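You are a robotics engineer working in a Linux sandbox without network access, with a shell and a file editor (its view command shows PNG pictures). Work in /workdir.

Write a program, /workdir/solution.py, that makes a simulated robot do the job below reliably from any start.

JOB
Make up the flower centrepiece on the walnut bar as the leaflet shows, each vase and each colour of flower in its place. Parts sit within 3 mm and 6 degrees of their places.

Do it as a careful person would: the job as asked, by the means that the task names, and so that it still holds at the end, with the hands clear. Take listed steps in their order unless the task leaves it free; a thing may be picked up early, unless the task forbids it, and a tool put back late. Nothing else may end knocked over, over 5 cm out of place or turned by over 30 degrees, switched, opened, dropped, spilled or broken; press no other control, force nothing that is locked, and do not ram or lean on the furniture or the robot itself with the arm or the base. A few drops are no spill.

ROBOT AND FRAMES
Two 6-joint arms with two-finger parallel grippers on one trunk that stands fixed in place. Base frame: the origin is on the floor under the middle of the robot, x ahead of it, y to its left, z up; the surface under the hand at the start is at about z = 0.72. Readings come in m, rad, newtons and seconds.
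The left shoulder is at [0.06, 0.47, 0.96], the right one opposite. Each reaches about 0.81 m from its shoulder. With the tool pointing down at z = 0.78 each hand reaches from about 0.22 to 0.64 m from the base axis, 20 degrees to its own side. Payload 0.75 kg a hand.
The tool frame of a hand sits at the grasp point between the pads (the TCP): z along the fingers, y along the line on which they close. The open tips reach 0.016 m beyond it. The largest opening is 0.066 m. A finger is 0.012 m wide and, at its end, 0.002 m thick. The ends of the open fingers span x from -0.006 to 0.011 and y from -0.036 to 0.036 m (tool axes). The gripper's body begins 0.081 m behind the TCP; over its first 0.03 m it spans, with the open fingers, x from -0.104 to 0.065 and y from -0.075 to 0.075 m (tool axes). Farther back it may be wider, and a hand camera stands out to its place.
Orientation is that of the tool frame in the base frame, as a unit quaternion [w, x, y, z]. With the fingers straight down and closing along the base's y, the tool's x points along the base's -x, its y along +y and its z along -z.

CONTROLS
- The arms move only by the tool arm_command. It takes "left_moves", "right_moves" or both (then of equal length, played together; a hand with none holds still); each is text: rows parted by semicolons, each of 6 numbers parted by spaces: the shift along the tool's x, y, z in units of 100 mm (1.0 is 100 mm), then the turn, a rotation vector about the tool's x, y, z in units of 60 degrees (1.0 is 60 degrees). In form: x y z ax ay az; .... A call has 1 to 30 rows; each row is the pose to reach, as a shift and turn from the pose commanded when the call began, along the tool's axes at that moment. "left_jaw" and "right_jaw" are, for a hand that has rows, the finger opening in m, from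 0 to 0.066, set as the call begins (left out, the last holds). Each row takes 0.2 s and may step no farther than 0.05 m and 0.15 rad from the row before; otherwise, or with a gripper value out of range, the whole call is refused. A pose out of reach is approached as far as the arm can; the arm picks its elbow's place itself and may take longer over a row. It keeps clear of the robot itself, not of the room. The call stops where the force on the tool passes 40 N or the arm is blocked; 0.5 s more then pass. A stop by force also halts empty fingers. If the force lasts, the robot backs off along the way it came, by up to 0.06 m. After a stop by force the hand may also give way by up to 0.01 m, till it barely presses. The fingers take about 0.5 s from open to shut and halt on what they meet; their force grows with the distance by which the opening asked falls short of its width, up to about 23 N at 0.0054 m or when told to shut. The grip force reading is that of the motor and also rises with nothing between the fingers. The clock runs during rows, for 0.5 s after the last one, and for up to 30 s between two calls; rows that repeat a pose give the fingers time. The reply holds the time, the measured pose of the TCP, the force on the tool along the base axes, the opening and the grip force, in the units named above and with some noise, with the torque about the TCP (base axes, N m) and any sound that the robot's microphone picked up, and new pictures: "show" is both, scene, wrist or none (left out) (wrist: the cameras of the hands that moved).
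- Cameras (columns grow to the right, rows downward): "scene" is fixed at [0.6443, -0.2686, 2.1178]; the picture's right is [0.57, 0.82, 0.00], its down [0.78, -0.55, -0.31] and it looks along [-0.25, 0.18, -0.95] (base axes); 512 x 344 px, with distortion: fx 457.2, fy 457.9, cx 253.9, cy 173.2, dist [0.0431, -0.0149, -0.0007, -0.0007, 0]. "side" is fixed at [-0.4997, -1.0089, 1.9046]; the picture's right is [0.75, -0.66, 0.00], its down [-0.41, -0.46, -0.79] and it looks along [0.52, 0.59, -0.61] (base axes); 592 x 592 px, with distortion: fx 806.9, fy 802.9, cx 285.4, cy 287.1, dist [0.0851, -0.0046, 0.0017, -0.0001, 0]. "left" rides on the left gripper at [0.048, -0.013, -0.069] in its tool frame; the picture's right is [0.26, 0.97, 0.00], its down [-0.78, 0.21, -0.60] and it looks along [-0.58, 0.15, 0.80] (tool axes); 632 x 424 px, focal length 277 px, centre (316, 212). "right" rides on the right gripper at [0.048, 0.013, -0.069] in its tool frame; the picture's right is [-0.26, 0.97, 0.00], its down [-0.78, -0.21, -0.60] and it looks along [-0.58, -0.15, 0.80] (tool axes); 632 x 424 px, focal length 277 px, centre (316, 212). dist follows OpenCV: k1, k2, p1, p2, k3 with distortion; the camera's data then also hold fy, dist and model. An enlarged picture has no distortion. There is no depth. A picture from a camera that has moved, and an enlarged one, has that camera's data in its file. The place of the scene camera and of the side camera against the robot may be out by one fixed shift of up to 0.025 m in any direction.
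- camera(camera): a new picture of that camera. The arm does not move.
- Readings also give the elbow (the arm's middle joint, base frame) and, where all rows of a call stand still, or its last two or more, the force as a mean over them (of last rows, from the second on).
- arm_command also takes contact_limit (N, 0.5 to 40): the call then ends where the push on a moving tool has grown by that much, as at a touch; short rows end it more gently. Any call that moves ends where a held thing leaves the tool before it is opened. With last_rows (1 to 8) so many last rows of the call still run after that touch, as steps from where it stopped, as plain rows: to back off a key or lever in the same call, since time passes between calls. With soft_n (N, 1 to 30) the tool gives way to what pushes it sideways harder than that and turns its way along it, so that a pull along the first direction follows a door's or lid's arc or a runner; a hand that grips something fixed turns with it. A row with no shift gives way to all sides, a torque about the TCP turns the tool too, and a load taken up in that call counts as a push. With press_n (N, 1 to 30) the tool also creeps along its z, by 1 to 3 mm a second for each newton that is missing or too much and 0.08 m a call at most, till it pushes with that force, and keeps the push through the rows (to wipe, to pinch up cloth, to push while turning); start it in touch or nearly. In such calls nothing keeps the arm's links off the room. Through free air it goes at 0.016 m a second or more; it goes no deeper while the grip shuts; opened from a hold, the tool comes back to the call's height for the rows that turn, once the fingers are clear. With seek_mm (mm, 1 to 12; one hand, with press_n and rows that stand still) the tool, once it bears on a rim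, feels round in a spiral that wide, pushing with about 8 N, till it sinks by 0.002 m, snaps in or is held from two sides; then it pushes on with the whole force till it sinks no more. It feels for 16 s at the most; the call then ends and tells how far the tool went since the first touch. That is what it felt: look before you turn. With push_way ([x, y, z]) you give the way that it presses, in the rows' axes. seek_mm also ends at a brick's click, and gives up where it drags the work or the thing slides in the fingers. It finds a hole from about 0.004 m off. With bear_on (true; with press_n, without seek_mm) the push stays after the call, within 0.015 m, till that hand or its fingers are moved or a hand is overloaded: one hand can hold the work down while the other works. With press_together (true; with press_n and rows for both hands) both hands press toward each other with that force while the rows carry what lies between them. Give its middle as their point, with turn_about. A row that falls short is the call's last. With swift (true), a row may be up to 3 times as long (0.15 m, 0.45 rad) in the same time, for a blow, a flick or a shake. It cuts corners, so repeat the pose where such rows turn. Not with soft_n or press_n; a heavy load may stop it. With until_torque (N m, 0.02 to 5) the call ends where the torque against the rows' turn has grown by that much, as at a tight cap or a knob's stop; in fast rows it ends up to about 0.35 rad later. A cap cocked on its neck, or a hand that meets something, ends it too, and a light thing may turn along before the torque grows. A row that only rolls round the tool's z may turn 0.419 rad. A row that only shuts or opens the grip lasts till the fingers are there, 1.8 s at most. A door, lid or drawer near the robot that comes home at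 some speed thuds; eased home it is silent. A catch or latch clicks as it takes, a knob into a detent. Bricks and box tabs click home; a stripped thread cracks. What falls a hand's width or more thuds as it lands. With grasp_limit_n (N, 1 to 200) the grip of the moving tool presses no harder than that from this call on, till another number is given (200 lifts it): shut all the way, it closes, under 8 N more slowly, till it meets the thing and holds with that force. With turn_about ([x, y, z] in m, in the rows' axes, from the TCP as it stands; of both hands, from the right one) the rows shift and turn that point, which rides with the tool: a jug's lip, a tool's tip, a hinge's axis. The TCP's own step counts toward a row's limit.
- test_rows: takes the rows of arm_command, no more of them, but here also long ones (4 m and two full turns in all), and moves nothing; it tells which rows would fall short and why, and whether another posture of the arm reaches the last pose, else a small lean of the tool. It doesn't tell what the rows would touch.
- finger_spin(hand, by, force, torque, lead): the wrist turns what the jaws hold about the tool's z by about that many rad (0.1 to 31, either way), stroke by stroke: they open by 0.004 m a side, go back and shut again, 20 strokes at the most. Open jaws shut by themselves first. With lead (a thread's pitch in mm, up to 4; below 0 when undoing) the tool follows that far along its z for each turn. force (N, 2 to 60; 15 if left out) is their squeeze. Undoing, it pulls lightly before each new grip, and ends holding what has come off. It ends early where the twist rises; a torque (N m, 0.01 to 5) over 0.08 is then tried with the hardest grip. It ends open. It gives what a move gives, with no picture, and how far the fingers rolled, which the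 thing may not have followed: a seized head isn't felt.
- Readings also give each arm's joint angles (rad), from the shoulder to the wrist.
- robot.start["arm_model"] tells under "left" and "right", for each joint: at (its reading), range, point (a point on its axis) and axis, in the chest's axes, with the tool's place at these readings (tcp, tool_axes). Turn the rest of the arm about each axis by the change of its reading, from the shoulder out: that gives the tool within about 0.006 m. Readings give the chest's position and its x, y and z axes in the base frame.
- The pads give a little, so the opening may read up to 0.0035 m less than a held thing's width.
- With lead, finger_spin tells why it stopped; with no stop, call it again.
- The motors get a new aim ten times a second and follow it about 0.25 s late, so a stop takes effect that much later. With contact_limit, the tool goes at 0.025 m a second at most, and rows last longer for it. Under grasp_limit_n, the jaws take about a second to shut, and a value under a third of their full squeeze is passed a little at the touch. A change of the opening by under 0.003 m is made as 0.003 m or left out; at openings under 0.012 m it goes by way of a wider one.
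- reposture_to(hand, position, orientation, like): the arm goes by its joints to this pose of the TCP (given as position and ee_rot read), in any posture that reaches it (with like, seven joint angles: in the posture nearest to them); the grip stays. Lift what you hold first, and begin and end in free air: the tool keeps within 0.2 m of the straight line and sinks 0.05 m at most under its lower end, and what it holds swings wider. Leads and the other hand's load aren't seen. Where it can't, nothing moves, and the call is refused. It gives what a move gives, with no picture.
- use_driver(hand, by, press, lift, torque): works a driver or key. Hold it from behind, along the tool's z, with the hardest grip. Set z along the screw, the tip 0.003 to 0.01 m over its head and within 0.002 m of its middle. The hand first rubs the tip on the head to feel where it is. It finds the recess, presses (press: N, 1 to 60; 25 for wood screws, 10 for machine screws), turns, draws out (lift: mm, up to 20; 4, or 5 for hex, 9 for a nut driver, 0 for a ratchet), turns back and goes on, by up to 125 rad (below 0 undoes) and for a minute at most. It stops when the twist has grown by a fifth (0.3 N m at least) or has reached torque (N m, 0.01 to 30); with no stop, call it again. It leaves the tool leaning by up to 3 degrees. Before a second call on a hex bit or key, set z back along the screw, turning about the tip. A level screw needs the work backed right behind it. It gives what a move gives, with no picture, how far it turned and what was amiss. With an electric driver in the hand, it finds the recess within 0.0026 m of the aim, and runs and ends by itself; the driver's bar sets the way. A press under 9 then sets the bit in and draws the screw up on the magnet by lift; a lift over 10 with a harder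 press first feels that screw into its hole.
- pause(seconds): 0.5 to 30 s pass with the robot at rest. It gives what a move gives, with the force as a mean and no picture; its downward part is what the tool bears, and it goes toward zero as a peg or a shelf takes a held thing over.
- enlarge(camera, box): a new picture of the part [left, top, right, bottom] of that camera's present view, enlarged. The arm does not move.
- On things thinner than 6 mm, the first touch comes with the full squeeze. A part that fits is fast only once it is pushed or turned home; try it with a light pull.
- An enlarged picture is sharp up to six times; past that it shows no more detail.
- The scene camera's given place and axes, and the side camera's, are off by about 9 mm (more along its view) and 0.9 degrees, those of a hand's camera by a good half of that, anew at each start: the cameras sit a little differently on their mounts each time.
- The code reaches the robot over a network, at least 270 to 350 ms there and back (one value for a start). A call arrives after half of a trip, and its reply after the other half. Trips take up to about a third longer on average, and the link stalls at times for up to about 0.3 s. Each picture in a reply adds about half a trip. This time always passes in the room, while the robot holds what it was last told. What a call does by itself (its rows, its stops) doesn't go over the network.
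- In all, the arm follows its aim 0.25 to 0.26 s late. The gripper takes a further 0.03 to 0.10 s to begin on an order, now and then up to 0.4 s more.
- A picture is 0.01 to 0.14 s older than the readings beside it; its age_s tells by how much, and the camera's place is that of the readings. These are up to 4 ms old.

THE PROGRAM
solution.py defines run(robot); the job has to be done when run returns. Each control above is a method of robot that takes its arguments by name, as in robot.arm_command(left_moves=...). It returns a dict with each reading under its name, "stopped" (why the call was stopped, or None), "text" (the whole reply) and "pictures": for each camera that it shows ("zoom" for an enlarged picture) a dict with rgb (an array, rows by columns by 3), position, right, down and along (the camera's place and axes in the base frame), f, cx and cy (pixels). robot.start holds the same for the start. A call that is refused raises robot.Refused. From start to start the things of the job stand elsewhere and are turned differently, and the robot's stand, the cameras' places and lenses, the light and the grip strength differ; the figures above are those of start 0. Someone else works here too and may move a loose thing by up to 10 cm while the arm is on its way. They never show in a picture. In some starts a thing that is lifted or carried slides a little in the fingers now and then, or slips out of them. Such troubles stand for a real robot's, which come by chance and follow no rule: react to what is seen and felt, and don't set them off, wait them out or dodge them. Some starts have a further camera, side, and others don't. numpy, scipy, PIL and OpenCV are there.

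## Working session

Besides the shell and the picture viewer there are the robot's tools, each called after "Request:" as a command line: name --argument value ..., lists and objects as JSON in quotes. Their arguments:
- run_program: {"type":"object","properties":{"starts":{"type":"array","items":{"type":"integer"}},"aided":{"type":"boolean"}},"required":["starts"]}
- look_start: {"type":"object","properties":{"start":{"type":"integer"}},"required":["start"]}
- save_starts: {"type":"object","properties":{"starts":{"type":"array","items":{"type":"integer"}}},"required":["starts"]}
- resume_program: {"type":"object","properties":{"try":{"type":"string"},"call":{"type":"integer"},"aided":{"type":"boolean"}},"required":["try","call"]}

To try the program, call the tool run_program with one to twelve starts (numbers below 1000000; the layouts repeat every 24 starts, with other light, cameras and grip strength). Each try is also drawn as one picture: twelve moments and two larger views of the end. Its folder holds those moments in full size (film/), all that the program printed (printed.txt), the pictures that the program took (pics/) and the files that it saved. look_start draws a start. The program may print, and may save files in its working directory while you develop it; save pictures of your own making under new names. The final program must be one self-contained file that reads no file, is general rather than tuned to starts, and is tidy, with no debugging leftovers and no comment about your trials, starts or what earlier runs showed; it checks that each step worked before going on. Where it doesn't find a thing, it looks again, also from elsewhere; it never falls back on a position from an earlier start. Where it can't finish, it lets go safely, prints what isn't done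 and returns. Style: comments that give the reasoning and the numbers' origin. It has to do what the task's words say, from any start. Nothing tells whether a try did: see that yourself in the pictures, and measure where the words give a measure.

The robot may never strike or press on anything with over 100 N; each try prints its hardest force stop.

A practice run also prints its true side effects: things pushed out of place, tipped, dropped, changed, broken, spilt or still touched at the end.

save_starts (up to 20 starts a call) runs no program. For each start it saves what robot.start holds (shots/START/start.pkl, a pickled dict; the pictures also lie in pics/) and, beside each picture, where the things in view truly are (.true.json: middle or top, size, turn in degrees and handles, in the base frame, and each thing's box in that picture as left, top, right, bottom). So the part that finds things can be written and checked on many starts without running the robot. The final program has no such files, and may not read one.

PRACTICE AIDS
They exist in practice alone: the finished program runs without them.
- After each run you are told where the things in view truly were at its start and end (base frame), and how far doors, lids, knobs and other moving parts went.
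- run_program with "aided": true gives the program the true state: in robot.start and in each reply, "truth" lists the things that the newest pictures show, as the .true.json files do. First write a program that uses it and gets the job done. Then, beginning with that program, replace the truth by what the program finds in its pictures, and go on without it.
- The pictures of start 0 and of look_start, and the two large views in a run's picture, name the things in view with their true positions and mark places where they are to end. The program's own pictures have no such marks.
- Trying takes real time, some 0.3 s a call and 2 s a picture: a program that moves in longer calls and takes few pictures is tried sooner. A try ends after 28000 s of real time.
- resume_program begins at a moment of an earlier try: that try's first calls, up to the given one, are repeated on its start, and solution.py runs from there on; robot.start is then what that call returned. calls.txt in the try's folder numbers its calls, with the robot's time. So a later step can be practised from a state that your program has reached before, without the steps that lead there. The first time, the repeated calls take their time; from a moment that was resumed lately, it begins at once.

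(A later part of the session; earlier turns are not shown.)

```bash
cd /workdir && cat src/j_skills.py
```

```text
# ------------------------------------------------------------------------- taking and placing

NO_SHIFT = np.zeros((1, 3))
EMPTY = 0.0005  # fingers that read less than this have nothing between them, not even a stem


def around(part):
    """A few points just outside a part, to be kept in sight."""
    return np.vstack([part.foot + h * part.axis + (part.radius + 0.002) * ring(6) @ frame_about(part.axis).T
                      for h in np.linspace(part.sunk + 0.004, part.height + 0.002, 3)])


def level_shifts(most):
    steps = np.arange(-most, most + 0.0001, 0.001)
    return grid(steps, steps, [0])


class Worker(Workplace):
    def find_in_vase(self, views, part):
        """Search the poses that a flower can have with its foot on the bottom of its vase."""
        upright = part.at(self.seat("flower", part.place).foot, UP)

        def possible(flower, shifts):
            ends = flower.foot + np.outer([0, BORE_DEPTH], flower.axis) - upright.foot
            return norm((ends + shifts[:, None])[..., :2]).max(1) < STEM_PLAY + 0.002
        return self.search_tips(views, upright, BORE_DEPTH, 0.18, level_shifts(0.006), possible)

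    def slide_along(self, seen, views, spread):
        """A stem looks the same all along, so a measured flower is also tried farther up and down."""
        part = seen.part
        if part.kind != "flower":
            return seen
        shifts = np.outer(np.arange(-0.028, 0.0281, 0.001), part.axis)
        shift = shifts[np.argmax(sum(
            edge_scores(view, edge_directions(view, max(1.0, 0.0005 * view.scale(part.middle))),
                        part.outline(view.eye), True, shifts, 0.35) for view in views))]
        if norm(shift) < 0.0015:
            return seen
        note("slide along", 1000 * shift @ part.axis)  #DBG
        return better(seen, self.measure(part.at(part.foot + shift, part.axis), views, spread))

    def locate(self, part, views, group):
        """Measure a part at rest.  Its group shares the error that the scene camera left."""
        found = self.search(views, [group], level_shifts(0.014))
        seen, tip = found[group.index(part)], 0.002 if part.axis[2] == 1 else 0.03
        if part.kind == "flower" and part.place is not None:
            seen = self.find_in_vase(views, part)
        elif part.kind == "flower" and not part.stray:  # from above only its head was seen, and it leans by 3 degrees
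            seen, tip = self.search_tips(views, seen, HEART_HEIGHT, 0.075, level_shifts(0.004)), 0.03
        spread = [0.003, 0.003, 0.0007, tip, tip]
        measured = self.measure(seen, views, spread)
        if part.stray:
            measured = self.slide_along(better(measured, self.measure(part, views, spread, WIDE)), views, spread)
        share, seen, _ = measured
        if share < 0.55:
            self.missed.append(part)
            part.lost = True
            raise Setback("the %s is not where it was" % part.kind)
        note("locate", (1000 * (seen.foot - part.foot)).round(1), share)  #DBG
        for known, moved in zip(group, found):
            known.foot = moved.foot
        part.foot, part.axis = seen.foot, seen.axis

    def find_stray(self, part, above, point):
        """Measure a part that has fallen any way round, where a picture from above has its colour."""
        arm = min(self.arms, key=lambda arm: norm(point - arm.shoulder))
        bearing = bearing_of(point - arm.shoulder)
        reach = part.height - 0.01 if part.kind == "flower" else 0.06  # how far it may extend from there
        targets = point + np.vstack([0.7 * reach * ring(8), np.outer([0, 0, 0.5, 1], reach * UP)])
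        unknown = [Box(point, np.eye(3), [0.8 * reach, 0.8 * reach, reach])]
        views = [self.watch(arm, targets, bearing + aside, 0.75, unknown) for aside in (-0.65, 0.65)]
        part = self.fit_stray(part, above, point, views)
        if part and part.mouth and part.axis[2] < 0.7:  # which end is the open one shows only from that end
            view = self.watch(arm, around(part), bearing_of(part.axis), 0.4, [part])
            flipped = part.at(part.top, -part.axis)
            facing, away = (part, flipped) if (view.eye - part.middle) @ part.axis > 0 else (flipped, part)
            facing = self.measure(facing, views + [view], [0.003] * 3 + [0.03] * 2).part
            out = ring(32) @ frame_about(facing.axis).T
            mouth = Outline([(facing.top + part.mouth * out, np.cross(facing.axis, out), out, 0, True)])
            score = edge_scores(view, edge_directions(view), mouth, True, NO_SHIFT)[0] / 32
            note("NB mouth", score)  #DBG
            part = facing if score > 0.35 else facing.at(facing.top, -facing.axis)
        return part

    def fit_stray(self, part, above, point, views):
        """Try the part in all directions, its coloured middle on the ray from above through the
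        point, each time as low on that ray as it can lie."""
        snap("stray", self, part, above, point, views)  #DBG
        flower = part.kind == "flower"
        height = part.height - HEAD_HEIGHT / 2 if flower else part.height / 2
        ray = np.array([on_level(above, point, z) for z in np.arange(TABLE + 0.14, TABLE, -0.003)])
        under = [thing for thing in self.things() if thing.distance(ray).min() < part.height]
        count = 3000 if flower else 1200  # directions, spread evenly along a spiral
        rises, turns = np.linspace(1, -1, count), 2.39996 * np.arange(count)
        poses = []
        for axis in np.stack([np.cos(turns), np.sin(turns), 0 * turns], 1) * np.sqrt(1 - rises[:, None] ** 2) + np.outer(rises, UP):
            points = ray[:, None] + part_points(part.at(-height * axis, axis))[::2]
            gap = np.minimum(points[..., 2] - TABLE, nearest(under, points) if under else 1.0).min(1)
            for level in np.flatnonzero((gap[:-1] > -0.003) & (gap[1:] <= -0.003)):
                poses.append([part.at(ray[level] - height * axis, axis)])
                poses[-1][0].radius = max(part.radius, 0.004)  # a thicker stem is harder to miss
        if not poses:
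            return None
        telling = [view.by_green() if flower else view for view in views + [above]]
        steps = np.arange(-0.009, 0.0091, 0.003)
        found, = self.search(telling, poses, grid(steps, steps, [0, 0.003]), coarse=True)
        steps = np.arange(-0.0045, 0.0046, 0.0015)
        found = self.search_tips(telling[:-1], part.at(found.foot, found.axis), height, 0.13, grid(steps, steps, steps))
        spread = [0.003] * 3 + [0.05] * 2
        seen = self.slide_along(self.measure(found, views, spread), views, spread)
        note("NB stray", part.kind, seen.part.middle.round(3), seen.part.axis.round(2), seen.share)  #DBG
        return seen.part if seen.share > (0.66 if flower else 0.75) else None

    def take(self, part, grasp, heading):
        """Look at a part from above, measure it again from close by, grip it and lift it clear."""
        arm = grasp.arm
        # One picture tells little of a thin stem or a fallen part, so the first is from another side.
        twice = part.kind == "flower" or part.stray
        expected = grasp.merits(part, grasp.opening, self.things(part)).max()
        first = self.watch(arm, around(part), heading + twice * np.pi / 2, 0.9)
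        self.locate(part, [first], [p for p in self.parts if p is part or p.place is None and part.place is None
                                    and not p.stray and not part.stray and norm(p.foot - part.foot) < 0.13])
        merit, heading = best_heading(grasp.merits(part, grasp.opening, self.things(part)))
        note("take", part.kind, grasp.name, np.degrees(heading).round(), merit)  #DBG
        if merit < 0.5 * max(expected, 0):
            raise Replan()
        self.come_near(part, grasp, heading)
        self.locate(part, [arm.look()] + [first] * twice, [part])
        self.close_on(part, grasp, heading)
        for rider in self.parts:
            rider.lost |= part.mouth > 0 and not rider.mouth and rider.place is not None and rider.place == part.place
        part.place, part.stray = None, False
        self.set_bar(self.bar)
        tcp, axes = arm.pose()
        arm.glide(tcp + part.way_out(), axes, 0.005, free=not part.sunk)
        part.sunk = 0.0

    def come_near(self, part, grasp, heading):
        tcp, axes = grasp.pose(part.foot, heading, part.axis)
        self.travel(grasp.arm, grasp.arm.solve(tcp - BACK_OFF * axes[:, 2], axes), jaw=grasp.opening)

    def close_on(self, part, grasp, heading):
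        arm = grasp.arm
        tcp, axes = grasp.pose(part.foot, heading, part.axis)
        arm.home_in(tcp - 0.8 * BACK_OFF * axes[:, 2], axes, 0.002, tries=3)
        arm.glide(tcp, axes, 0.006)
        arm.home_in(tcp, axes, 0.0012)
        arm.set_jaw(0)
        note("shut", (1000 * (arm.pose()[0] - tcp) @ axes).round(1), arm.width)  #DBG
        arm.grasp = copy.copy(grasp)
        if not max(grasp.thickness - 0.0045, EMPTY) < arm.width < grasp.thickness + 0.003:  # the pads give by 0.0035
            self.back_off(arm, grasp.opening)
            raise Setback("the fingers did not close on the %s" % part.kind)
        arm.hold(part)
        arm.grasp.foot[1] -= (arm.grasp.foot + grasp.height * arm.grasp.axis)[1]  # the fingers centre it

    @staticmethod
    def back_off(arm, opening):
        arm.set_jaw(opening)
        arm.follow(arm.way_back(BACK_OFF))

    def both_views(self, arm, part):
        middle = part.foot + (part.sunk + min((part.height - part.sunk) / 2, 0.04)) * part.axis
        return [arm.look(), self.other(arm).look(middle, 0.14)]

    def check_grip(self, arm, socket=None, more=()):
        """Measure how the held part lies in the fingers, in new pictures of both hands and any more
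        and, if a socket is near, against the bar.  Tells whether it has slid."""
        views = self.both_views(arm, arm.carried()) + list(more)
        part = arm.carried()
        if arm.width < EMPTY:
            raise Setback("the %s is no longer in the fingers" % part.kind)
        if socket is not None:
            views = self.align(views, socket, part)
        spread = [0.002] * 3 + [0.03] * 2
        seen = self.measure(part, views, spread, WIDE)

        def tipped(start):  # the pads may have tipped it, a flower's narrow head by much
            most = 0.3 if part.kind == "flower" else 0.12
            return self.measure(self.search_tips(views, start, arm.grasp.height, most, 2 * level_shifts(0.001)), views, spread)
        if seen.share < 0.78:
            seen = better(seen, tipped(part))
        if seen.share < 0.75:  # it may have slid between the pads and turned about the line that joins them
            tcp, axes = arm.pose()
            pivot = tcp + axes @ arm.grasp.pads
            turns = [from_rotvec(angle * axes[:, 1]) for angle in sorted(np.arange(-0.9, 0.91, 0.025), key=abs)]
            steps = np.arange(-0.021, 0.0211, 0.001)
            found, = self.search(views, [[part.at(pivot + r @ (part.foot - pivot), r @ part.axis)] for r in turns],
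                                 grid(steps, [0], steps) @ axes.T)
            seen = better(seen, self.measure(found, views, spread), tipped(found))
        if not part.sunk:
            seen = self.slide_along(seen, views, spread)
        if seen.share < 0.5:
            raise Setback("the %s cannot be made out in the fingers" % part.kind)
        slid = norm(seen.part.foot - part.foot) > 0.004 or angle_between(seen.part.axis, part.axis) > 0.09
        part.foot, part.axis = seen.part.foot, seen.part.axis
        arm.hold(part)
        return slid

    def stand_by(self, grasp, goal, heading):
        """Bring the other hand's camera to where it sees from the side what this grasp does at the goal."""
        targets = [goal.foot + (goal.sunk + h) * UP + (goal.radius + 0.003) * ring(6) for h in (0.003, 0.018, 0.03)]
        self.watch(self.other(grasp.arm), np.vstack(targets), heading + np.pi / 2, 0.45, grasp.solids(goal, heading))

    def bring_over(self, arm, goal, heading, axis=UP):
        """Hold the part over its goal, with a gap in case it has slid down in the fingers on the way."""
        self.travel(arm, arm.solve(*arm.grasp.pose(goal.foot + (goal.sunk + 0.022) * UP, heading, axis)))
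        arm.held.sunk = 0.0
        self.stand_by(arm.grasp, goal, heading)
        if self.check_grip(arm, goal.place):
            raise Replan()

    def let_go(self, arm):
        """Open wider than planned where there is room, and back off."""
        solids = self.things(arm.held) + arm_solids(self.other(arm))
        path = arm.way_back(BACK_OFF)[::2]
        least = min(clearance(arm, path, arm.grasp.release, solids).min() - 0.0005, 0.005)
        widths = np.minimum(arm.grasp.release + np.array([0.012, 0.008, 0.004, 0]), JAW_MAX)
        arm.held = None
        self.back_off(arm, next(width for width in widths if clearance(arm, path, width, solids).min() > least))

    @staticmethod
    def set_down(arm, level):
        """Lower the held part till its foot bears lightly on that level: 2 mm on is about 0.3 N."""
        drop = arm.carried().foot[2] - level + 0.002
        arm.follow(arm.shifted(arm.grasp.foot, np.linspace(0.2, 1, 5)[:, None] * -drop * UP, (0, 1, 1)), free=False)

    def stand_down(self, arm, goal, heading):
        """Stand the held part on the table."""
        part = arm.held
        self.bring_over(arm, goal, heading)
        arm.glide(*arm.grasp.pose(goal.foot + 0.005 * UP, heading), 0.004)
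        arm.home_in(*arm.grasp.pose(goal.foot + 0.005 * UP, heading), 0.002, arm.grasp.foot, 4)
        self.set_down(arm, TABLE)
        note("stood", (1000 * (arm.carried().foot - goal.foot)).round(1), np.degrees(part.axis[:2]).round(1))  #DBG
        self.let_go(arm)
        part.foot[2], part.axis = TABLE, UP

    def insert(self, arm, goal, heading, lean):
        """Put the held vase, cup or tealight into its hole.

        The play is less than the arm's own scatter.  So the part is leant, its low edge is dipped
        into the hole a little short of the far wall and slid against that wall with about 1 N;
        the rim centres it and it drops in.  Only then is it stood upright and lowered.
        """
        part, grasp = arm.held, arm.grasp
        way = np.sign(lean) * unit((goal.foot - arm.shoulder) * [1, 1, 0])
        axis = unit(UP + abs(lean) * way)
        depth = LOWERED[part.kind]
        self.bring_over(arm, goal, heading, axis)

        def mouth():
            return self.seat(part.kind, goal.place).foot + goal.sunk * UP

        def state(tag):  #DBG
            F = turn(2, arm.q[0])  #DBG
            note(tag, (1000 * (arm.carried().foot - mouth()) @ F).round(1), np.degrees(part.axis @ F)[:2].round(1))  #DBG
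        note("insert", part.kind, goal.place, arm.side, lean, arm.q.round(2))  #DBG
        for attempt in range(5):
            arm.glide(*grasp.pose(mouth() + 0.006 * UP - 0.0025 * way, heading, axis), 0.004)
            if self.check_grip(arm, goal.place):
                raise Replan()
            arm.home_in(*grasp.pose(mouth() + 0.005 * UP - 0.0025 * way, heading, axis), [0.001, 0.0005, 0.002],
                        grasp.foot, 14)
            state("home")  #DBG
            down = (mouth()[2] - min(LOWERED[part.kind] + 0.0015, 0.0065) - arm.carried().foot[2]) * UP
            shifts = [share * down for share in (0.2, 0.4, 0.6, 0.8, 1, 1)]
            shifts += [down + slide * way for slide in np.linspace(0.0006, 0.006, 10)]
            arm.follow(arm.shifted(grasp.foot, shifts, (0, 1, 1)), free=False)
            state("slid")  #DBG
            if (mouth() - arm.carried().foot)[2] > 0.002:
                if part.kind == "tealight":  # it lies down by itself, but a fingertip under the rim would wedge in the cup
                    depth = min(LOWERED["tealight"], arm.lowest_tip() - arm.carried().foot[2] - 0.0035)
                    for _ in range(3):
                        back = mouth() - depth * UP + 0.001 * way - arm.carried().foot
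                        arm.follow(arm.shifted(grasp.foot, [back / 2, back], (0, 1, 1)), free=False)
                        if arm.lowest_tip() > mouth()[2] + 0.0025:
                            break
                else:
                    arm.glide(*grasp.pose(mouth() - depth * UP, heading), 0.003, free=False)
                state("upright")  #DBG
                part.sunk = (mouth() - arm.carried().foot)[2]
                self.check_grip(arm, goal.place)
                state("seen")  #DBG
                off = arm.carried().foot - mouth()
                most_off, most_tilt, least_tip = (0.0045, 0.17, 0.0015) if part.kind == "tealight" else (0.0025, 0.1, -0.01)
                if (off[2] < -0.4 * depth and norm(off[:2]) < most_off and part.axis[2] > np.cos(most_tilt)
                        and arm.lowest_tip() - mouth()[2] > least_tip):
                    note("inserted", part.kind, goal.place, attempt)  #DBG
                    return
            self.draw_out(arm, mouth()[2])
        raise Setback("the %s would not go in" % part.kind)

    def plant(self, arm, goal, heading):
        """Put the held flower's stem into its vase."""
        self.bring_over(arm, goal, heading)
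        note("insert", "flower", goal.place, arm.side, 0, arm.q.round(2))  #DBG
        arm.glide(*arm.grasp.pose(self.seat("flower", goal.place).foot + (BORE_DEPTH + 0.008) * UP, heading), 0.004)
        if self.check_grip(arm, goal.place):
            raise Replan()
        mouth = self.seat("flower", goal.place).foot + BORE_DEPTH * UP
        arm.home_in(*arm.grasp.pose(mouth + 0.006 * UP, heading), 0.0015, arm.grasp.foot, 6)
        self.poise(arm, goal, heading)

    def reseat(self, part, grasp, heading):
        """Take hold of a flower that leans too much, and poise it anew without drawing it out."""
        goal = self.seat("flower", part.place)
        note("NB reseat", part.place, grasp.name, np.degrees(heading).round())  #DBG
        self.come_near(part, grasp, heading)
        self.stand_by(grasp, goal, heading)
        if not self.judge(part, self.both_views(grasp.arm, goal), 0):
            self.locate(part, [grasp.arm.look()], [part])
        self.close_on(part, grasp, heading)
        part.place = None
        self.poise(grasp.arm, goal, heading)

    def poise(self, arm, goal, heading):
        """Hold the flower in its vase as it is to be let go, its foot 1 mm over the bottom."""
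        part, grasp = arm.held, arm.grasp
        # Were it to lean toward a pad, it would follow that pad and roll off it round the rim.
        way = turn(2, heading)[:, 0]
        axis = unit(UP + FLOWER_LEAN * np.sign(way @ goal.axis) * way)

        def bottom():
            return self.seat("flower", goal.place).foot

        def state(tag):  #DBG
            note(tag, (1000 * (arm.carried().foot - bottom()) @ self.bar.axes).round(1), np.degrees(part.axis @ self.bar.axes)[:2].round(1))  #DBG
        part.sunk = BORE_DEPTH - 0.006
        for left in range(4, -1, -1):
            arm.glide(*grasp.pose(bottom() + 0.006 * UP + 0.05 * axis * [1, 1, 0], heading, axis), 0.005)
            self.check_grip(arm, goal.place)
            state("lowered")  #DBG
            off, lean = arm.carried().foot - bottom(), part.axis * [1, 1, 0]
            if norm(off[:2]) > 0.007 or off[2] > 0.02:
                self.draw_out(arm, bottom()[2] + BORE_DEPTH)
                raise Setback("the stem missed the vase")
            # The wrist does not set the lean to better than 0.01, so the foot is placed to suit it.
            if abs(norm(lean) - FLOWER_LEAN) < 0.011 or not left:
                tcp, axes = arm.pose()
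                shift = min(STEM_AT_RIM - BORE_DEPTH * norm(lean), 0.002) * unit(lean) + 0.001 * UP - off
                if arm.home_in(tcp + shift, axes, 0.0007, grasp.foot, 16):
                    break
        state("home")  #DBG
        note("inserted", part.kind, goal.place, 0)  #DBG

    @staticmethod
    def draw_out(arm, level):
        """Raise the held part along its axis till its foot is clear over that level."""
        part = arm.carried()
        tcp, axes = arm.pose()
        part.sunk = 0.0
        arm.glide(tcp + max(level + 0.008 - part.foot[2], 0.002) * part.axis, axes, 0.004, free=False)

    def judge(self, part, views, most_tilt):
        """Measure a part that was left at its place, and note whether it sits as it should.

        Tells whether it could be made out.
        """
        views = self.align(views, part.place, part)
        goal = self.seat(part.kind, part.place)
        part.sunk, spread = goal.sunk, [0.002, 0.002, 0.002, 0.05, 0.05]
        if part.kind == "flower":
            seen = self.measure(self.find_in_vase(views, part), views, [0.002, 0.002, 0.0007, 0.05, 0.05])
        else:
            seen = self.measure(part.at(goal.foot, UP), views, spread)
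            if seen.share < 0.7:  # it may have caught on the rim
                rises = grid([0], [0], np.arange(0, goal.sunk + 0.001, 0.001))
                found = self.search_tips(views, part.at(goal.foot, UP), 0, 0.24, rises)
                seen = better(seen, self.measure(found, views, spread))
        off, tilt = seen.part.foot - goal.foot, angle_between(seen.part.axis, UP)
        clear = seen.share > 0.6 and seen.doubt < 0.018 and norm(off[:2]) < STEM_PLAY + 0.002
        note("END" if clear else "unclear", part.kind, part.place, (1000 * off @ self.bar.axes).round(1), np.degrees(seen.part.axis @ self.bar.axes)[:2].round(1), seen.share)  #DBG
        if clear:
            part.seated = abs(off[2]) < 0.0025 and norm(off[:2]) < 0.003 and tilt < np.radians(most_tilt)
            now = goal if part.seated and part.kind != "flower" else seen.part
            part.foot, part.axis = now.foot, now.axis
        return clear

    def inspect(self, parts, most_tilt):
        """Judge placed parts with both hands' cameras, from the front left and the front right.

        The hands stay where they are as long as all looks well from there.  A part that cannot be
        made out from three pairs of places is taken to be lost.
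        """
        in_position = False
        for index in sorted({part.place for part in parts}, key=lambda index: (index < 7, index)):
            here = [part for part in parts if part.place == index]
            middle = self.bar.socket(index) + (max(part.top[2] for part in here) - BAR_TOP) / 2 * UP
            for stance in [None] * in_position + [(0.7, 0.55), (0.5, 0.35), (0.95, 0.75)]:
                if stance:
                    for arm in self.arms:
                        self.watch(arm, np.vstack([around(part) for part in here]), self.bar.ahead - stance[0] * arm.out, stance[1])
                views = [arm.look(middle, 2 * (middle[2] - BAR_TOP) + 0.08) for arm in self.arms]
                here = [part for part in here if not (self.judge(part, views, most_tilt) and (part.seated or stance))]
                if not here:
                    break
            in_position = True
            for part in here:
                note("NB gone", part.kind, part.place)  #DBG
                part.seated, part.lost = False, True
            if here:  # what it stood in may have gone with it
                self.inspect([part for part in self.parts if part.place == index and not part.lost], most_tilt)

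    def hand_over(self, giver, spot, heading, grasp):
        """Pass the held part to the other hand, in the air, where it lies as spot does."""
        part, taker = giver.held, grasp.arm
        pose = giver.grasp.pose(spot.foot, heading, spot.axis)
        self.travel(giver, giver.solve(*pose))
        self.watch(taker, around(giver.carried()), bearing_of(pose[1][:, 1]), 0.35)
        if self.check_grip(giver):
            raise Replan()
        giver.home_in(*giver.grasp.pose(spot.foot, heading, spot.axis), 0.004, tries=2)
        solids = self.things(part) + giver.grasp.solids(part, heading)
        merit, heading = best_heading(grasp.merits(part, grasp.opening, solids))
        note("hand over", merit, grasp.name, giver.grasp.name, spot.axis.round(1))  #DBG
        if merit < 0:
            raise Setback("no room to take the %s over" % part.kind)
        side_view = taker.look()
        self.come_near(part, grasp, heading)
        if self.check_grip(giver, more=[side_view]):
            raise Replan()
        self.close_on(part, grasp, heading)
        self.let_go(giver)
```

```bash
cd /workdir && cat src/a_head.py src/h_plan.py src/i_table.py
```

```text
"""Make up the flower centrepiece on the walnut bar.

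The leaflet's steps, in order: three tall vases, four short vases, three candle cups, three
tealights, then the red, the yellow and the white flowers.

The sockets leave half a millimetre of play, far less than the error of the arms' readings, so
the program first calibrates both arms and all cameras on the bar, whose shape is known.  Parts
are found by the scene camera, measured again by the hand that takes them, and watched from the
side by the other hand while they go in.  All lengths are in metres, all angles in radians.
"""
import collections
import copy
import itertools

import cv2
import numpy as np
from scipy.linalg import block_diag
from scipy.spatial.transform import Rotation

UP = np.array([0.0, 0.0, 1.0])
TABLE = 0.72  # the calibration ties the world frame to the table top at this height


class Setback(Exception):
    """A step did not work out; the job looks at the table again and makes a new plan."""


class Replan(Exception):
    """What has just been measured is not as the plan assumed."""


def unit(v):
    return v / np.maximum(np.linalg.norm(v, axis=-1, keepdims=True), 1e-12)


def norm(v):
    return np.linalg.norm(v, axis=-1)


def turn(axis, angle):
    """Rotation matrices about coordinate axis 0, 1 or 2, for one angle or an array of them."""
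    angle = np.asarray(angle, float)
    i, j = (axis + 1) % 3, (axis + 2) % 3
    m = np.zeros(angle.shape + (3, 3))
    m[..., axis, axis] = 1
    m[..., i, i] = m[..., j, j] = np.cos(angle)
    m[..., j, i] = np.sin(angle)
    m[..., i, j] = -m[..., j, i]
    return m


def from_rotvec(v):
    return cv2.Rodrigues(np.asarray(v, float))[0]


def to_rotvec(m):
    return Rotation.from_matrix(m).as_rotvec()


def frame_about(axis):
    """A right-handed frame whose z is the given axis; the identity for an upright one."""
    swing = np.cross(UP, axis)
    if norm(swing) < 1e-9:
        return np.eye(3) if axis[2] > 0 else turn(0, np.pi)
    return from_rotvec(unit(swing) * np.arctan2(norm(swing), axis[2]))


def angle_between(a, b):
    return np.arccos(np.clip(np.sum(unit(a) * unit(b), -1), -1, 1))


def tool_axes(heading, pitch):
    """Fingers down, then raised by pitch toward the heading; the hand's camera is underneath."""
    return turn(2, heading) @ turn(1, np.pi - np.asarray(pitch))


def bearing_of(v):
    return np.arctan2(v[..., 1], v[..., 0])


def grid(*axes):
    """All combinations of the given values, one to a row."""
    return np.stack(np.meshgrid(*axes, indexing="ij"), -1).reshape(-1, len(axes))


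def ring(count):
    a = (np.arange(count) + 0.3) * 2 * np.pi / count
    return np.stack([np.cos(a), np.sin(a), 0 * a], 1)


# ------------------------------------------------------------------------------------ planning

SOCKET_DEPTH = 0.018  # for vases and cups alike
RECESS_DEPTH = 0.0075  # of a cup, for its tealight
BORE_DEPTH = 0.0625  # of a vase, for its flower
# How deep each kind is lowered into its hole before it is let go; the rest it slides by itself.
LOWERED = {"tall": 0.014, "short": 0.014, "cup": 0.011, "tealight": 0.004, "flower": BORE_DEPTH}
# A leaning part dips into its hole by radius x lean, about 1.5 mm, and the rim then centres it.
LEAN = {"tall": 0.11, "short": 0.11, "cup": 0.075, "tealight": 0.07, "flower": 0.0}
# A stem has a round end and 5 mm of play in its vase, so a flower always comes to lean on the rim:
# by 3 degrees if its foot is 1.7 mm toward that side, by 9 if that has slid to the other wall, as
# it does after any knock.  So it is let go leaning a little, just short of the floor and the rim.
STEM_PLAY, FLOWER_LEAN, STEM_AT_RIM = 0.0047, 0.03, 0.0035
BACK_OFF = 0.055  # the fingers come and go along their own axis from this far

# For each kind, the ways to hold it: the height over its foot, its thickness there, how far that
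# point lies beyond the TCP (low parts are taken with the very tips), and the pitches of the hand in
# degrees (at the last one the camera nearly touches).  A tealight is held so high that the tips'
# lowest corners stay over the cup's rim.  A flower is held by its stem, under the stiff leaves that
# begin at 0.080, or by its head, but not from high above, where that hides the stem from the camera.
GRASPS = {"tall": [(0.088, 0.026, 0.004, (0, 15, 30, 45, 55, 65, 75)), (0.068, 0.026, 0.004, (30, 45, 55, 65, 75))],
          "short": [(0.062, 0.026, 0.006, (0, 15, 30, 45, 55, 65, 72)), (0.066, 0.026, 0.010, (56, 62, 68, 74))],
          "cup": [(0.028, 0.046, 0.009, (0, 15, 30, 40, 48, 56))],
          "tealight": [(0.0142, 0.038, 0.010, (0,)), (0.0156, 0.038, 0.010, (15,)), (0.0166, 0.038, 0.010, (30, 40, 50))],
          "flower": [(0.073, 0.004, 0.009, (56, 65, 73)), (0.055, 0.004, 0.006, (50, 62, 74)),
                     (0.126, 0.040, 0.008, (30, 40, 50)), (0.126, 0.040, 0.009, (62, 72, 80))]}
# A fallen part may also be taken in any other way that leaves its top free for the other hand.
# Below zero the hand is rolled over; at 180 it comes at the foot.
ANY_PITCH = (50, 70, 90, 110, 130, 155, 180, -50, -70, -90, -110, -130)
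FIRST_GRIPS = {"tall": [(0.025, 0.026, 0.008), (0.050, 0.026, 0.008)], "short": [(0.012, 0.026, 0.008), (0.030, 0.026, 0.008)],
               "cup": [(0.008, 0.046, 0.009)], "tealight": [(0.004, 0.038, 0.010)],
               "flower": [(0.025, 0.004, 0.011), (0.055, 0.004, 0.010), (0.126, 0.040, 0.007)]}
HEADINGS = np.radians(np.arange(-180, 180, 4))


class Limb:
    def __init__(self, start, end):
        self.start, self.way = start, end - start

    def distance(self, points):
        share = np.clip((points - self.start) @ self.way / (self.way @ self.way), 0, 1)
        return norm(points - self.start - share[..., None] * self.way) - 0.045


def arm_solids(arm, q=None, width=None):
    """An arm as the other one has to avoid it; the margin is for what the boxes leave out."""
    q = arm.q if q is None else q
    elbow, wrist, _, _ = links(q)
    return [Hand(*arm.pose(q), arm.width if width is None else width, 0.012),
            Limb(arm.shoulder, arm.shoulder + elbow), Limb(arm.shoulder + elbow, arm.shoulder + wrist)]


def part_points(part):
    """Points over a part's surface."""
    across = frame_about(part.axis)
    rings = [(part.radius, h) for h in np.linspace(0, part.height, int(part.height / 0.015) + 2)]
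    if part.kind == "flower":
        rings += [(HEAD_RADIUS, part.height), (HEAD_RADIUS, part.height - HEAD_HEIGHT)]
    return np.vstack([part.foot + h * part.axis + r * ring(12) @ across.T for r, h in rings])


def clearance(arm, postures, width, solids, load=None, floor=TABLE):
    """The least gap in each posture between the solids or the table and the hand, the forearm and
    a load (points in tool axes).  The gripper's body is known less well than its tips."""
    points = hand_points(width)
    doubt, tips = 0.03 * norm(points), np.flatnonzero(points[:, 2] > 0)
    if load is not None:
        points, doubt = np.vstack([points, load]), np.r_[doubt, np.zeros(len(load))]
    elbow, wrist, tcp, axes = links(postures)
    share = np.linspace(0, 1, 7)[:, None]
    points = arm.shoulder + np.concatenate([tcp[:, None] + points @ np.swapaxes(axes, 1, 2),
                                            wrist[:, None] + share * (elbow - wrist)[:, None]], 1)
    doubt = np.r_[doubt, np.full(7, 0.05)]
    points[:, tips, 2] += 0.004  # it does no harm if the tips brush what is under them
    gap = (points[..., 2] - floor - doubt).min(1)
    for solid in solids:
        # The whole gripper lies within 0.17 of a point 0.11 behind the TCP.
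        near = solid.distance(arm.shoulder + tcp - 0.11 * axes[..., 2]) < 0.24 + 0.2 * isinstance(solid, (Hand, Limb))
        if near.any():
            gap[near] = np.minimum(gap[near], (solid.distance(points[near]) - doubt).min(1))
    return gap


class Grasp:
    """How an arm holds a part; the heading is free at each end, as all parts are round."""

    def __init__(self, arm, kind, height, thickness, beyond, pitch):
        self.arm, self.height, self.thickness, self.pitch = arm, height, thickness, pitch
        self.name = (arm.side, height, pitch)
        self.axis = UP @ tool_axes(0, np.radians(pitch))  # the part's axis and foot in tool axes
        self.pads = np.array([FINGER_MIDDLE, 0, beyond])  # the point between the pads that holds it
        self.foot = self.pads - height * self.axis
        self.worth = 1 - 0.0017 * abs(pitch) - 20 * (beyond - 0.004)  # steep and deep grips are firmest
        self.by_stem = thickness < 0.01
        self.opening = thickness + (0.020 if self.by_stem else 0.014)
        # Fingers that leave a tealight must not come to grip the cup under it.
        self.release = thickness + (0.015 if self.by_stem or kind == "tealight" else 0.008)

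    def pose(self, foot, heading, axis=UP):
        """The hand's pose that puts the part there, with the fingers toward the heading."""
        axes = frame_about(self.axis).T
        axes = frame_about(axis) @ turn(2, heading + np.pi / 2 - np.arctan2(axes[1, 1], axes[0, 1])) @ axes
        return foot - axes @ self.foot, axes

    def solids(self, part, heading):
        """The arm as it will be when it has left the part there, and when it has backed off."""
        tcp, axes = self.pose(part.foot, heading, part.axis)
        return [solid for back in (0, BACK_OFF)
                for solid in arm_solids(self.arm, self.arm.solve(tcp - back * axes[:, 2], axes), self.release)]

    def room(self, part):
        """How well the arm reaches the part with its best heading, whatever may be in the way."""
        return self.arm.room(self.arm.solve(*self.pose(part.foot, HEADINGS, part.axis))).max()

    def merits(self, part, width, solids, lean=0.0, facing=None):
        """The merit of each heading for taking or leaving the part where it is; below 0 for no way.

        The hand must be clear at the part, backed off from it, and with the part raised out of
        its hole; with a lean, also while the part leans outward by that much over the hole.
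        Headings along facing, or against it, are preferred.
        """
        arm = self.arm
        tcp, axes = self.pose(part.foot, HEADINGS, part.axis)
        back, rise = -BACK_OFF * axes[..., 2], part.way_out()
        stages = [(tcp + shift, axes) for shift in (0, 0.4 * back, back, rise / 2, rise)]
        if lean:
            leaning = unit(UP + lean * unit((part.foot - arm.shoulder) * [1, 1, 0]))
            stages += [self.pose(part.foot + shift, HEADINGS, leaning) for shift in (rise / 3, rise)]
        q = np.array([arm.solve(*stage) for stage in stages])
        room = np.where(abs(q - q[0]).max((0, 2)) < 1.0, arm.room(q).min(0), -1)
        gap = np.where(room > 0, 1.0, -1.0)
        # The way up from the backed-off place matters under the heads of flowers.
        upward = [arm.solve(tcp + back + height * UP, axes) for height in (0.025, 0.05)]
        for stage, postures in enumerate(list(q) + upward):
            open_ = gap > 0
            if open_.any():
                shut = 3 <= stage < len(q)
                gap[open_] = np.minimum(gap[open_], clearance(arm, postures[open_], self.thickness if shut else width,
                                                              solids + [part] * (self.by_stem and not shut)))
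        merit = np.minimum(gap / 0.007, 1.0) - 0.1 + 0.2 * np.minimum(gap / 0.02, 1.0)
        ease = (0.5 + 0.5 * np.minimum(room / 0.35, 1)) * (1 - 0.03 * abs(q[0, :, 5]))
        if facing is not None:
            ease *= 1 - 0.5 * np.sin(HEADINGS - facing) ** 2
        return np.where(merit > 0, merit * ease, -1)


def best_heading(merits):
    return merits.max(), HEADINGS[merits.argmax()]


def grasps_for(arms, kind, fallen=False):
    ways = GRASPS[kind] + [(*grip, ANY_PITCH) for grip in FIRST_GRIPS[kind] if fallen]
    return [Grasp(arm, kind, *grip, pitch) for arm in arms for *grip, pitches in ways for pitch in pitches]


# ------------------------------------------------------------------- moving about and measuring

# The share of a part's outline that agreed, the part as measured, and the doubt left of its tilt.
Measured = collections.namedtuple("Measured", "share part doubt")


def better(*measurements):
    return max(measurements, key=lambda measured: measured.share)


class Workplace:
    """What is known of the table, and the ways of moving over it and of looking at it."""

    def __init__(self, robot):
        self.robot = robot
        self.arms = [Arm(robot, "left"), Arm(robot, "right")]
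        self.camera = SceneCamera(robot)
        self.bar = self.block = self.leaflet = None
        self.parts = []
        self.missed = []  # parts that a hand did not find where the scene camera had seen them
        self.setbacks, self.chance = 0, np.random.default_rng(0)
        # The platform that the arms stand on, with the 0.02 that the robot keeps from it.
        self.bounds = [Box([-0.1, 0, 0.79], np.eye(3), [0.3, 0.62, 0.065])]

    def other(self, arm):
        return self.arms[1 - self.arms.index(arm)]

    def things(self, *without):
        for arm in self.arms:
            if arm.held:
                arm.carried()
        names = [getattr(thing, "name", thing) for thing in without]
        return [t for t in [self.bar, self.block, self.leaflet] + self.parts + self.bounds
                if t and getattr(t, "name", t) not in names]

    def seat(self, kind, index):
        """A part of that kind as it will stand at that socket."""
        floor = self.bar.socket(index) - SOCKET_DEPTH * UP
        depth, under = {"tealight": (RECESS_DEPTH, "cup"),
                        "flower": (BORE_DEPTH, "tall" if index % 2 else "short")}.get(kind, (SOCKET_DEPTH, None))
        part = Part(kind, floor + (SHAPES[under][1] - depth if under else 0) * UP)
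        part.sunk, part.place = depth, index
        if kind == "flower":  # tall ones lean back and short ones forward, which leaves room for the fingers
            part.axis = unit(UP + (1 if index % 2 else -1) * FLOWER_LEAN * self.bar.axes[:, 1])
        return part

    def set_bar(self, bar):
        """Note a new place of the bar, and of all that rides on it."""
        placed = [part for part in self.parts if part.place is not None]
        for part in placed:
            part.foot = part.foot + bar.socket(part.place) - self.bar.socket(part.place)
        self.bar, bar.filled = bar, tuple(part.place for part in placed)

    def park(self, *arms):
        for arm in arms:
            if abs(arm.q - arm.parked()).max() > 0.1:
                self.travel(arm, arm.parked())
            if not arm.aim_known:
                arm.settle_at(arm.parked())

    def way(self, arm, goal, width):
        """Up, across and down again, no higher than it takes to pass everything by 0.015.

        Returns the postures and by how much the worst of them is clearer than it has to be.
        """
        solids, other = self.things(arm.held), arm_solids(self.other(arm))
        load = part_points(arm.held.at(arm.grasp.foot, arm.grasp.axis)) if arm.held else None
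        ends = clearance(arm, np.array([arm.q, goal]), width, solids, load)
        best = (-np.inf, None)
        for height in np.arange(0.78, 1.18, 0.03):
            up, down = arm.raised(arm.q, height), arm.raised(goal, height)[::-1]
            across = arm.swing(up[-1], down[0], count=int(abs(up[-1] - down[0]).max() / 0.1) + 4)
            path = np.clip(np.vstack([up, across, down]), *(JOINT_ENDS + arm.calibration[:6]))
            wanted = np.r_[np.full(len(up), min(ends[0] - 0.002, 0.004)), np.full(len(across), 0.015),
                           np.full(len(down), min(ends[1] - 0.002, 0.006))]
            apart = clearance(arm, path, width, other, load, floor=0.0)
            spare = min((clearance(arm, path, width, solids, load) - wanted).min(),
                        apart.min() - min(apart[0] - 0.001, 0.008), (arm.room(path).min() + 0.14) / 5)
            if abs(np.diff(path, axis=0)).max() < 0.9 and spare > best[0]:
                best = (spare, list(path[1:]) + [goal])
            if best[0] >= 0:
                break
        note("way", arm.side, height, best[0])  #DBG
        return best

    def travel(self, arm, goal, jaw=None):
        """Go to a posture; the other arm is sent home first if it is in the way and has nothing."""
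        width = arm.width if jaw is None else max(jaw, arm.width)
        spare, path = self.way(arm, goal, width)
        other = self.other(arm)
        if spare < 0 and not other.held and abs(other.q - other.parked()).max() > 0.1:
            room, out_of_the_way = self.way(other, other.parked(), other.width)
            if room > max(spare, -0.008):
                other.follow(out_of_the_way)
                spare, path = self.way(arm, goal, width)
        if spare < -0.008:
            raise Setback("no clear way for the %s arm" % arm.side)
        arm.follow(path, jaw=jaw)

    def watch(self, arm, targets, bearing, slope, coming=()):
        """Bring this arm's camera to where it sees the target points, if it can be along that
        bearing (or against it) and looking down by that slope.  It also keeps clear of the solids
        that are coming.  After setbacks, chance has a say, so that it looks from elsewhere."""
        solids = self.things() + arm_solids(self.other(arm))
        middle = targets.mean(0)
        bearings, slopes, distance, short = grid(np.radians(np.arange(-110, 111, 10)), np.radians([20, 28, 36, 46, 56]),
                                                 [0.17, 0.21, 0.26, 0.33, 0.42], np.radians([10, 22])).T
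        bearings = bearings + bearing_of(middle - arm.shoulder)
        ray = np.stack([np.cos(bearings) * np.cos(slopes), np.sin(bearings) * np.cos(slopes), -np.sin(slopes)], 1)
        # The camera looks 36 degrees ahead of the fingers; the target is to lie short of its axis.
        axes = tool_axes(bearings, np.radians(90 - 36) - slopes + short)
        q = arm.solve(middle - distance[:, None] * ray - axes @ CAMERA_IN_TOOL, axes)
        eye, ahead = camera_ahead(arm, q)
        outside = np.mean(angle_between(targets - eye[:, None], ahead[:, None]) > 0.72, 1)
        merit = (abs(np.cos(bearings - bearing)) - 1.5 * distance - abs(slopes - slope) + np.minimum(arm.room(q), 0.2)
                 - 0.04 * abs(q - arm.q).max(1) - 2 * outside + 0.07 * min(self.setbacks, 3) * self.chance.normal(size=len(q)))
        good = []
        for i in np.argsort(-merit):
            if len(good) > 5 and merit[i] < sorted(good)[-6][0]:
                break
            if arm.room(q[i]) > 0.03 and clearance(arm, q[i:i + 1], JAW_MAX, solids + list(coming))[0] > 0.02:
                hidden = shadow(eye[i], solids + [Hand(*arm.pose(q[i]), JAW_MAX, boxes=[])], -0.001)(targets)
                good.append((merit[i] - 2 * hidden.mean(), i))
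        for score, i in sorted(good, reverse=True)[:12]:
            spare, path = self.way(arm, q[i], JAW_MAX)
            if spare > -0.003:
                note("watch", arm.side, score, distance[i], np.degrees([bearings[i] - bearing, slopes[i]]))  #DBG
                arm.follow(path, jaw=JAW_MAX)
                return arm.look()
        raise Setback("the %s hand finds no place to look from" % arm.side)

    def hidden_from(self, view, thing):
        """A test for the points of a thing that others cover in this picture."""
        hands = [solid for arm in self.arms for solid in arm_solids(arm)]
        if view.arm:
            hands = [Hand(*view.arm.pose(view.joints + view.arm.calibration[:6]), view.width, boxes=[]),
                     Hand(*self.other(view.arm).pose(), self.other(view.arm).width)]
        return shadow(view.eye, self.things(thing) + hands, 0.001)

    def search(self, views, groups, shifts, possible=None, coarse=False):
        """Of groups of parts, each tried at all the shifts, the one that lies best along the edges.

        The groups hold the same parts in different poses; what covers them is taken from the first,
        unless the search is coarse.  possible(part, shifts) may rule some out.
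        """
        scores = np.zeros((len(groups), len(shifts)))
        for view in views:
            directions = edge_directions(view, max(1.0, (0.0018 if coarse else 0.0006) * view.scale(groups[0][0].middle)))
            keeps = [coarse or ~self.hidden_from(view, part)(part.outline(view.eye).points) for part in groups[0]]
            for row, group in zip(scores, groups):
                for part, keep in zip(group, keeps):
                    row += edge_scores(view, directions, part.outline(view.eye), keep, shifts)
        if possible:
            scores[~np.array([possible(group[0], shifts) for group in groups])] = -np.inf
        group, shift = np.unravel_index(scores.argmax(), scores.shape)
        return [part.at(part.foot + shifts[shift], part.axis) for part in groups[group]]

    def search_tips(self, views, part, height, most, shifts, possible=None):
        """The best of a part's poses when it is tipped by up to most about that height, and shifted."""
        step = 0.0022 / max(height, part.height - height, part.radius)
        steps = step * np.arange(-int(most / step), int(most / step) + 1)
        tips = sorted((tip for tip in grid(steps, steps) if norm(tip) <= most), key=norm)
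        return self.search(views, [[part.tipped(tip, height)] for tip in tips], shifts, possible)[0]

    def bar_models(self, parts):
        """The bar and the vases and cups among the parts that sit in it, each with a function that
        gives it for a shift of the bar."""
        bar = self.bar
        return [(bar, bar.moved)] + [
            (part, lambda x, p=part: p.at(p.foot + bar.moved(x).socket(p.place) - bar.socket(p.place), p.axis))
            for part in parts if part.seated and part.mouth]

    def align(self, views, socket, but):
        """Fit the bar's place and the cameras' poses to the bar and to the vases and cups near a
        socket, but for one part.  Returns the views as corrected."""
        snap("align", self, but, views, socket)  #DBG
        bar = self.bar
        models = self.bar_models(part for part in self.parts
                                 if part is not but and norm((part.foot - bar.socket(socket))[:2]) < 0.06)
        owns = 3 + np.arange(6 * len(views)).reshape(-1, 6)
        sights = [Sight(lambda x, v=view, k=own, m=model: (v.nudged(x[k]), m(x[:3])), [0, 1, 2, *own],
                        self.hidden_from(view, thing)) for thing, model in models for view, own in zip(views, owns)]
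        prior = block_diag(firm([0.0012, 0.0012, 0.003]), *[view.firmness for view in views])
        agreed, shown, x, information = fit_near_or_far(sights, prior)
        note("align", agreed, shown, (1000 * x[:3]).round(1), (1000 * x[3:].reshape(-1, 6)[:, :3]).round(1).tolist())  #DBG
        if shown > 60 and agreed < 0.4 * shown:
            raise Setback("the bar is not where it was")
        self.set_bar(bar.moved(x[:3]))
        views = [view.nudged(x[own]) for view, own in zip(views, owns)]
        for view, own in zip(views, owns):  # the edges' own bias of about 0.2 mm remains
            view.firmness = np.linalg.inv(np.linalg.inv(information[np.ix_(own, own)]) + np.diag([2e-4 ** 2] * 3 + [0] * 3))
        return views

    def measure(self, part, views, spread, reaches=NEAR):
        """Fit a part to pictures; spread is that of its shift and tip."""
        snap("measure", self, part, views, spread, reaches)  #DBG
        owns = 5 + np.arange(6 * len(views)).reshape(-1, 6)
        sights = [Sight(lambda x, v=view, k=own: (v.nudged(x[k]), part.moved(x[:5])), [0, 1, 2, 3, 4, *own],
                        self.hidden_from(view, part)) for view, own in zip(views, owns)]
        x, information = fit(sights, block_diag(firm(spread), *[view.firmness for view in views]), reaches)
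        agreed, shown = np.transpose([sight.agreement(x) for sight in sights])
        # A pose that suits one picture only is wrong, however much of the part that one shows.
        share = min(agreed.sum() / max(shown.sum(), 30), np.min((agreed + 6) / (shown + 6)) + 0.1)
        doubt = np.sqrt(np.linalg.eigvalsh(np.linalg.inv(information)[3:5, 3:5])[-1])
        note("measure", part.kind, np.stack([agreed, shown], 1).tolist(), (1000 * x[:5]).round(1), "%.2f %.3f" % (share, doubt))  #DBG
        _S['last'] = sights, x, agreed, shown  #DBG
        return Measured(share, part.moved(x[:5]), doubt)
```

```bash
cd /workdir && cat ex/t11.py ex/dry.py build.py && cat ex/sum.py
```

```text
# mini job in which each kind is dropped once on its way
_MINI = [('tall', None, 3), ('short', None, 2), ('cup', None, 8), ('tealight', None, 8), ('flower', 'red', 3), ('flower', 'white', 2)]
def _to_do(self):
    done = [(part.kind, part.place) for part in self.parts if part.seated]
    return [s for s in _MINI if (s[0], s[2]) not in done]
Job.to_do = _to_do
_travel = Workplace.travel
def _slippery(self, arm, goal, jaw=None):
    D = self.__dict__.setdefault('_d', [np.random.default_rng(int(abs(self.robot.start['left_position'][0]) * 1e4)), set()])
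    p = arm.held
    if p and (p.kind, p.colour) not in D[1] and not self.other(arm).held:
        D[1].add((p.kind, p.colour))
        spare, path = self.way(arm, goal, arm.width)
        arm.follow(path[:max(2, int(len(path) * D[0].uniform(.1, .8)))])
        arm.set_jaw(arm.grasp.thickness + .008); arm.set_jaw(JAW_MAX)
        note('NB DROP', p.colour or p.kind, arm.carried().foot.round(2)); self.robot.pause(seconds=3)
        arm.width = 0.0
        raise Setback('drop')
    return _travel(self, arm, goal, jaw)
Workplace.travel = _slippery
_survey = Job.survey
def _told(self):
    if self.upset and 'truth' in self.robot.start:
        self.park(*self.arms)
        T = [t for t in self.robot.camera(camera='scene')['truth'] if t['tilt'] > 15 and 'leaflet' not in t['name'] and 'card' not in t['name']]
        T = str([(t['name'][:5], t['tilt'], t['centre']) for t in T])
        if T != self.__dict__.get('_T', '[]'): note('NB true', T)
        self._T = T
    _survey(self)
Job.survey = _told
_persist = Job.persist
def _go_on(self, action, done):
    try: _persist(self, action, done)
    except Setback as e:
        if self.bar_at_first is None or not self.to_do(): raise
        step = self.to_do()[0]; note('NB GIVE UP', step); self.leave()
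        _MINI.remove(step)
        if step[0] in ('tall', 'short', 'cup'): _MINI[:] = [s for s in _MINI if s[2] != step[2]]
        gone = [p for p in self.parts if p.stray]
        for i, (k, c, places) in enumerate(STEPS):
            if (k, c) in missing(self.parts): STEPS[i] = (k, c, places[:-1])
Job.persist = _go_on
MOST_SETBACKS = 6
LAST_TILTS = (9,)
Job.review = lambda *a: None
FRESH_TILT = 10
"""planner + travel dry run on saved overviews (no robot)"""
import sys; sys.path.insert(0,'/workdir')
import dev,numpy as np,pickle,glob,cv2,time,os,traceback
S=dev.code(); V=int(os.environ.get('V',0)); N=[]
def note(*a):
    N.append(a)
    if V: print(*[round(x,3) if isinstance(x,float) else x for x in a])
S.note=note
class R: Refused=KeyError
def send(s,aims,jaw=None,**k):
    if jaw is not None: s.jaw=s.width=jaw
def follow(s,path,free=True,jaw=None):
    S.apart=min(S.apart,S.clearance(s,np.array(path),s.width,S.arm_solids(S.J.other(s)),floor=0).min())
    s.joints=path[-1]-s.calibration[:6]; S.rows+=len(path); send(s,0,jaw)
S.Arm.follow=follow; S.Arm.send=send; S.Arm.look=lambda *a:None; S.rows=0
S.Job.locate=lambda *a:None
def cg(s,arm,socket=None,more=()):
    p=arm.carried()
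    if p.kind=='tealight' and p.sunk: p.foot=s.seat(p.kind,socket).foot; arm.hold(p)
S.Job.check_grip=cg
_close=S.Job.close_on
def close_on(s,part,grasp,heading):
    a=grasp.arm; a.set_jaw=lambda w,**k:setattr(a,'width',w or grasp.thickness); _close(s,part,grasp,heading); del a.set_jaw
S.Job.close_on=close_on
def judge(s,p,v,t):
    g=s.seat(p.kind,p.place); p.foot,p.axis,p.seated=g.foot,S.unit(S.UP+2*(g.axis-S.UP)),True; return True
S.Job.judge=judge
def layout(n):
    fs=[f for f in sorted(glob.glob('/workdir/runs/*/ov.pkl')) if int(f.split('start')[1].split('/')[0])%24==n]
    if not fs: return None
    d,b,cal,_=pickle.load(open(fs[-1],'rb')); v=S.View.__new__(S.View); v.__dict__=d; v.smooth=cv2.GaussianBlur(v.rgb.astype(np.float32),(0,0),.7)
    r=R(); r.start=dev.log(fs[-1].split('/')[-2])[0][2]; J=S.J=S.Job(r); S.apart=1; S.Job.find_bar=lambda s:None
    for a,c in zip(J.arms,cal): a.calibration=c; a.joints=a.parked()-c[:6]; a.settle_at=lambda q:None
    J.camera.look=lambda *a:None; J.camera.calibrate=lambda b:None; J.camera.overview=lambda *a:v; J.find_bar=lambda:None
    S.spot_bar=lambda *a:S.Bar(*b); S.Calibration.from_above=S.Calibration.settle=lambda s:s.first_guess; S.Calibration.add=lambda s,*a:None; J.hidden_from=lambda *a:None
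    J.prepare(); J.survey=lambda:J.park(*J.arms); return J
if __name__=='__main__':
  for n in map(int,sys.argv[1:]):
    S.rows=0; J=layout(n); t=time.time(); out=[]
    if J is None: continue
    S.MOST_SETBACKS=2; J.align=lambda *a:None; sj=S.Arm.set_jaw; S.Arm.set_jaw=lambda a,w:setattr(a,'width',w or .012); N.clear(); J.draw_bar_near(); S.Arm.set_jaw=sj; out+=[str(a) for a in N if a[0].startswith('NB')]
    while J.to_do():
        step=J.to_do()[0]; N.clear(); ok=True
        try: J.persist(lambda:J.fill(step),lambda:step not in J.to_do())
        except S.Setback: ok=False
        sb=['{%s}'%a[1] for a in N if a[0]=='SETBACK']
        if not ok:
            out.append('\n   %s%d FAIL %s'%(step[0][:2],step[2],sb[0]))
            p=[a.held for a in J.arms if a.held] or [p for p in J.parts if (p.kind,p.colour,p.place)==(step[0],step[1],None)]
            for a in J.arms: a.held=None; a.joints=a.parked()-a.calibration[:6]
            if not p: break
            p=p[0]; p.place=step[2]; judge(J,p,0,0); J.set_bar(J.bar); continue
        pl=[a for a in N if a[0]=='=== plan']; ins=[a for a in N if a[0]=='insert'][-1]; worst=min(a[3] for a in N if a[0]=='way')
        g=J.arms[ins[3]=='right'].grasp.name
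        out.append('%s%d:%s%s%d%s%s%s%s'%(step[0][:2],step[2],'>'*sum(a[0]=='stood' for a in N)+'h'*sum(a[0]=='hand over' for a in N),ins[3][0].upper(),10*pl[-1][7],'-'*bool(ins[4]<0),'s'*bool(step[0]=='flower' and g[1]<.1),'!'*bool(worst<-.003),''.join(sb)))
    N.clear(); J.park(*J.arms); J.review(5); out.append(str([(a[1][0],round(a[2],2),a[3],a[4].round().tolist()) for a in N if a[0]=='watch'])+' apart %.3f'%S.apart)
    print(n,J.bar.place.round(2),'%ds %d rows'%(time.time()-t,S.rows),' '.join(out),flush=True)
import glob,sys,re
src=''.join(open(f).read() for f in sorted(glob.glob('/workdir/src/[a-y]_*.py')))
mode=sys.argv[1] if len(sys.argv)>1 else 'dev'
if mode=='final':
    src=''.join(l for l in src.splitlines(True) if not l.rstrip().endswith('#DBG'))
else:
    if len(sys.argv)>2: src+=open(sys.argv[2]).read()
    src+=open('/workdir/harness.py').read()
compile(src,'solution.py','exec')
open('/workdir/solution.py','w').write(src); print(len(src.splitlines()),'lines')
import sys,glob,re,math
for d in sorted(glob.glob('/workdir/runs/%s*'%sys.argv[1])):
    o=[]; t=open(d+'/notes.txt').read().splitlines()
    for l in t:
        m=re.match(r'\[(\d+) (\d+)s\] (.*)',l)
        if not m: continue
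        n,x=m[1],m[3]; w=x.split()
        if w[0]=='inserted': o.append('%s%s'%(w[1][:2],w[2])+('x%d@%s'%(int(w[3])+1,n) if w[3]!='0' else ''))
        elif w[0]=='stood': o.append('>')
        elif w[0]=='hand': o.append('H')
        elif w[0]=='REPLAN': o.append('R@'+n)
        elif w[0]=='NB': o.append('<%s@%s>'%(x[3:90],n))
        elif w[0]=='SETBACK': o.append('{%s@%s}'%(x[8:70],n))
        elif w[0]=='TRUTH': o.append('\n   '+x)
        elif w[0]=='Traceback': o.append('CRASH '+t[-3][:80])
        elif w[0]=='END' and w[1]!='real':
            v=[float(f) for f in re.findall(r'-?\d+\.\d*',x)]; tilt=math.hypot(v[3],v[4])
            if w[1]=='flower': o.append('%.1fd'%tilt)
            if max(abs(v[0]),abs(v[1]),abs(v[2]))>1.8+1.2*(w[1]=='flower') or tilt>2.5+3*(w[1]=='flower') or v[5]<.6: o.append('(%s@%s)'%(' '.join('%g'%round(f,1) for f in v),n))
        elif w[0]=='END': o.append('| %ss sim, %s real'%(m[2],w[2]))
    print(d.split('_')[-1],' '.join(o).replace('the flower does not sit right','X').replace('{the ','{')[:int(sys.argv[2]) if len(sys.argv)>2 else 1500]); [print(x) for x in o if 'TRUTH' in x and len(' '.join(o))>1500]
```

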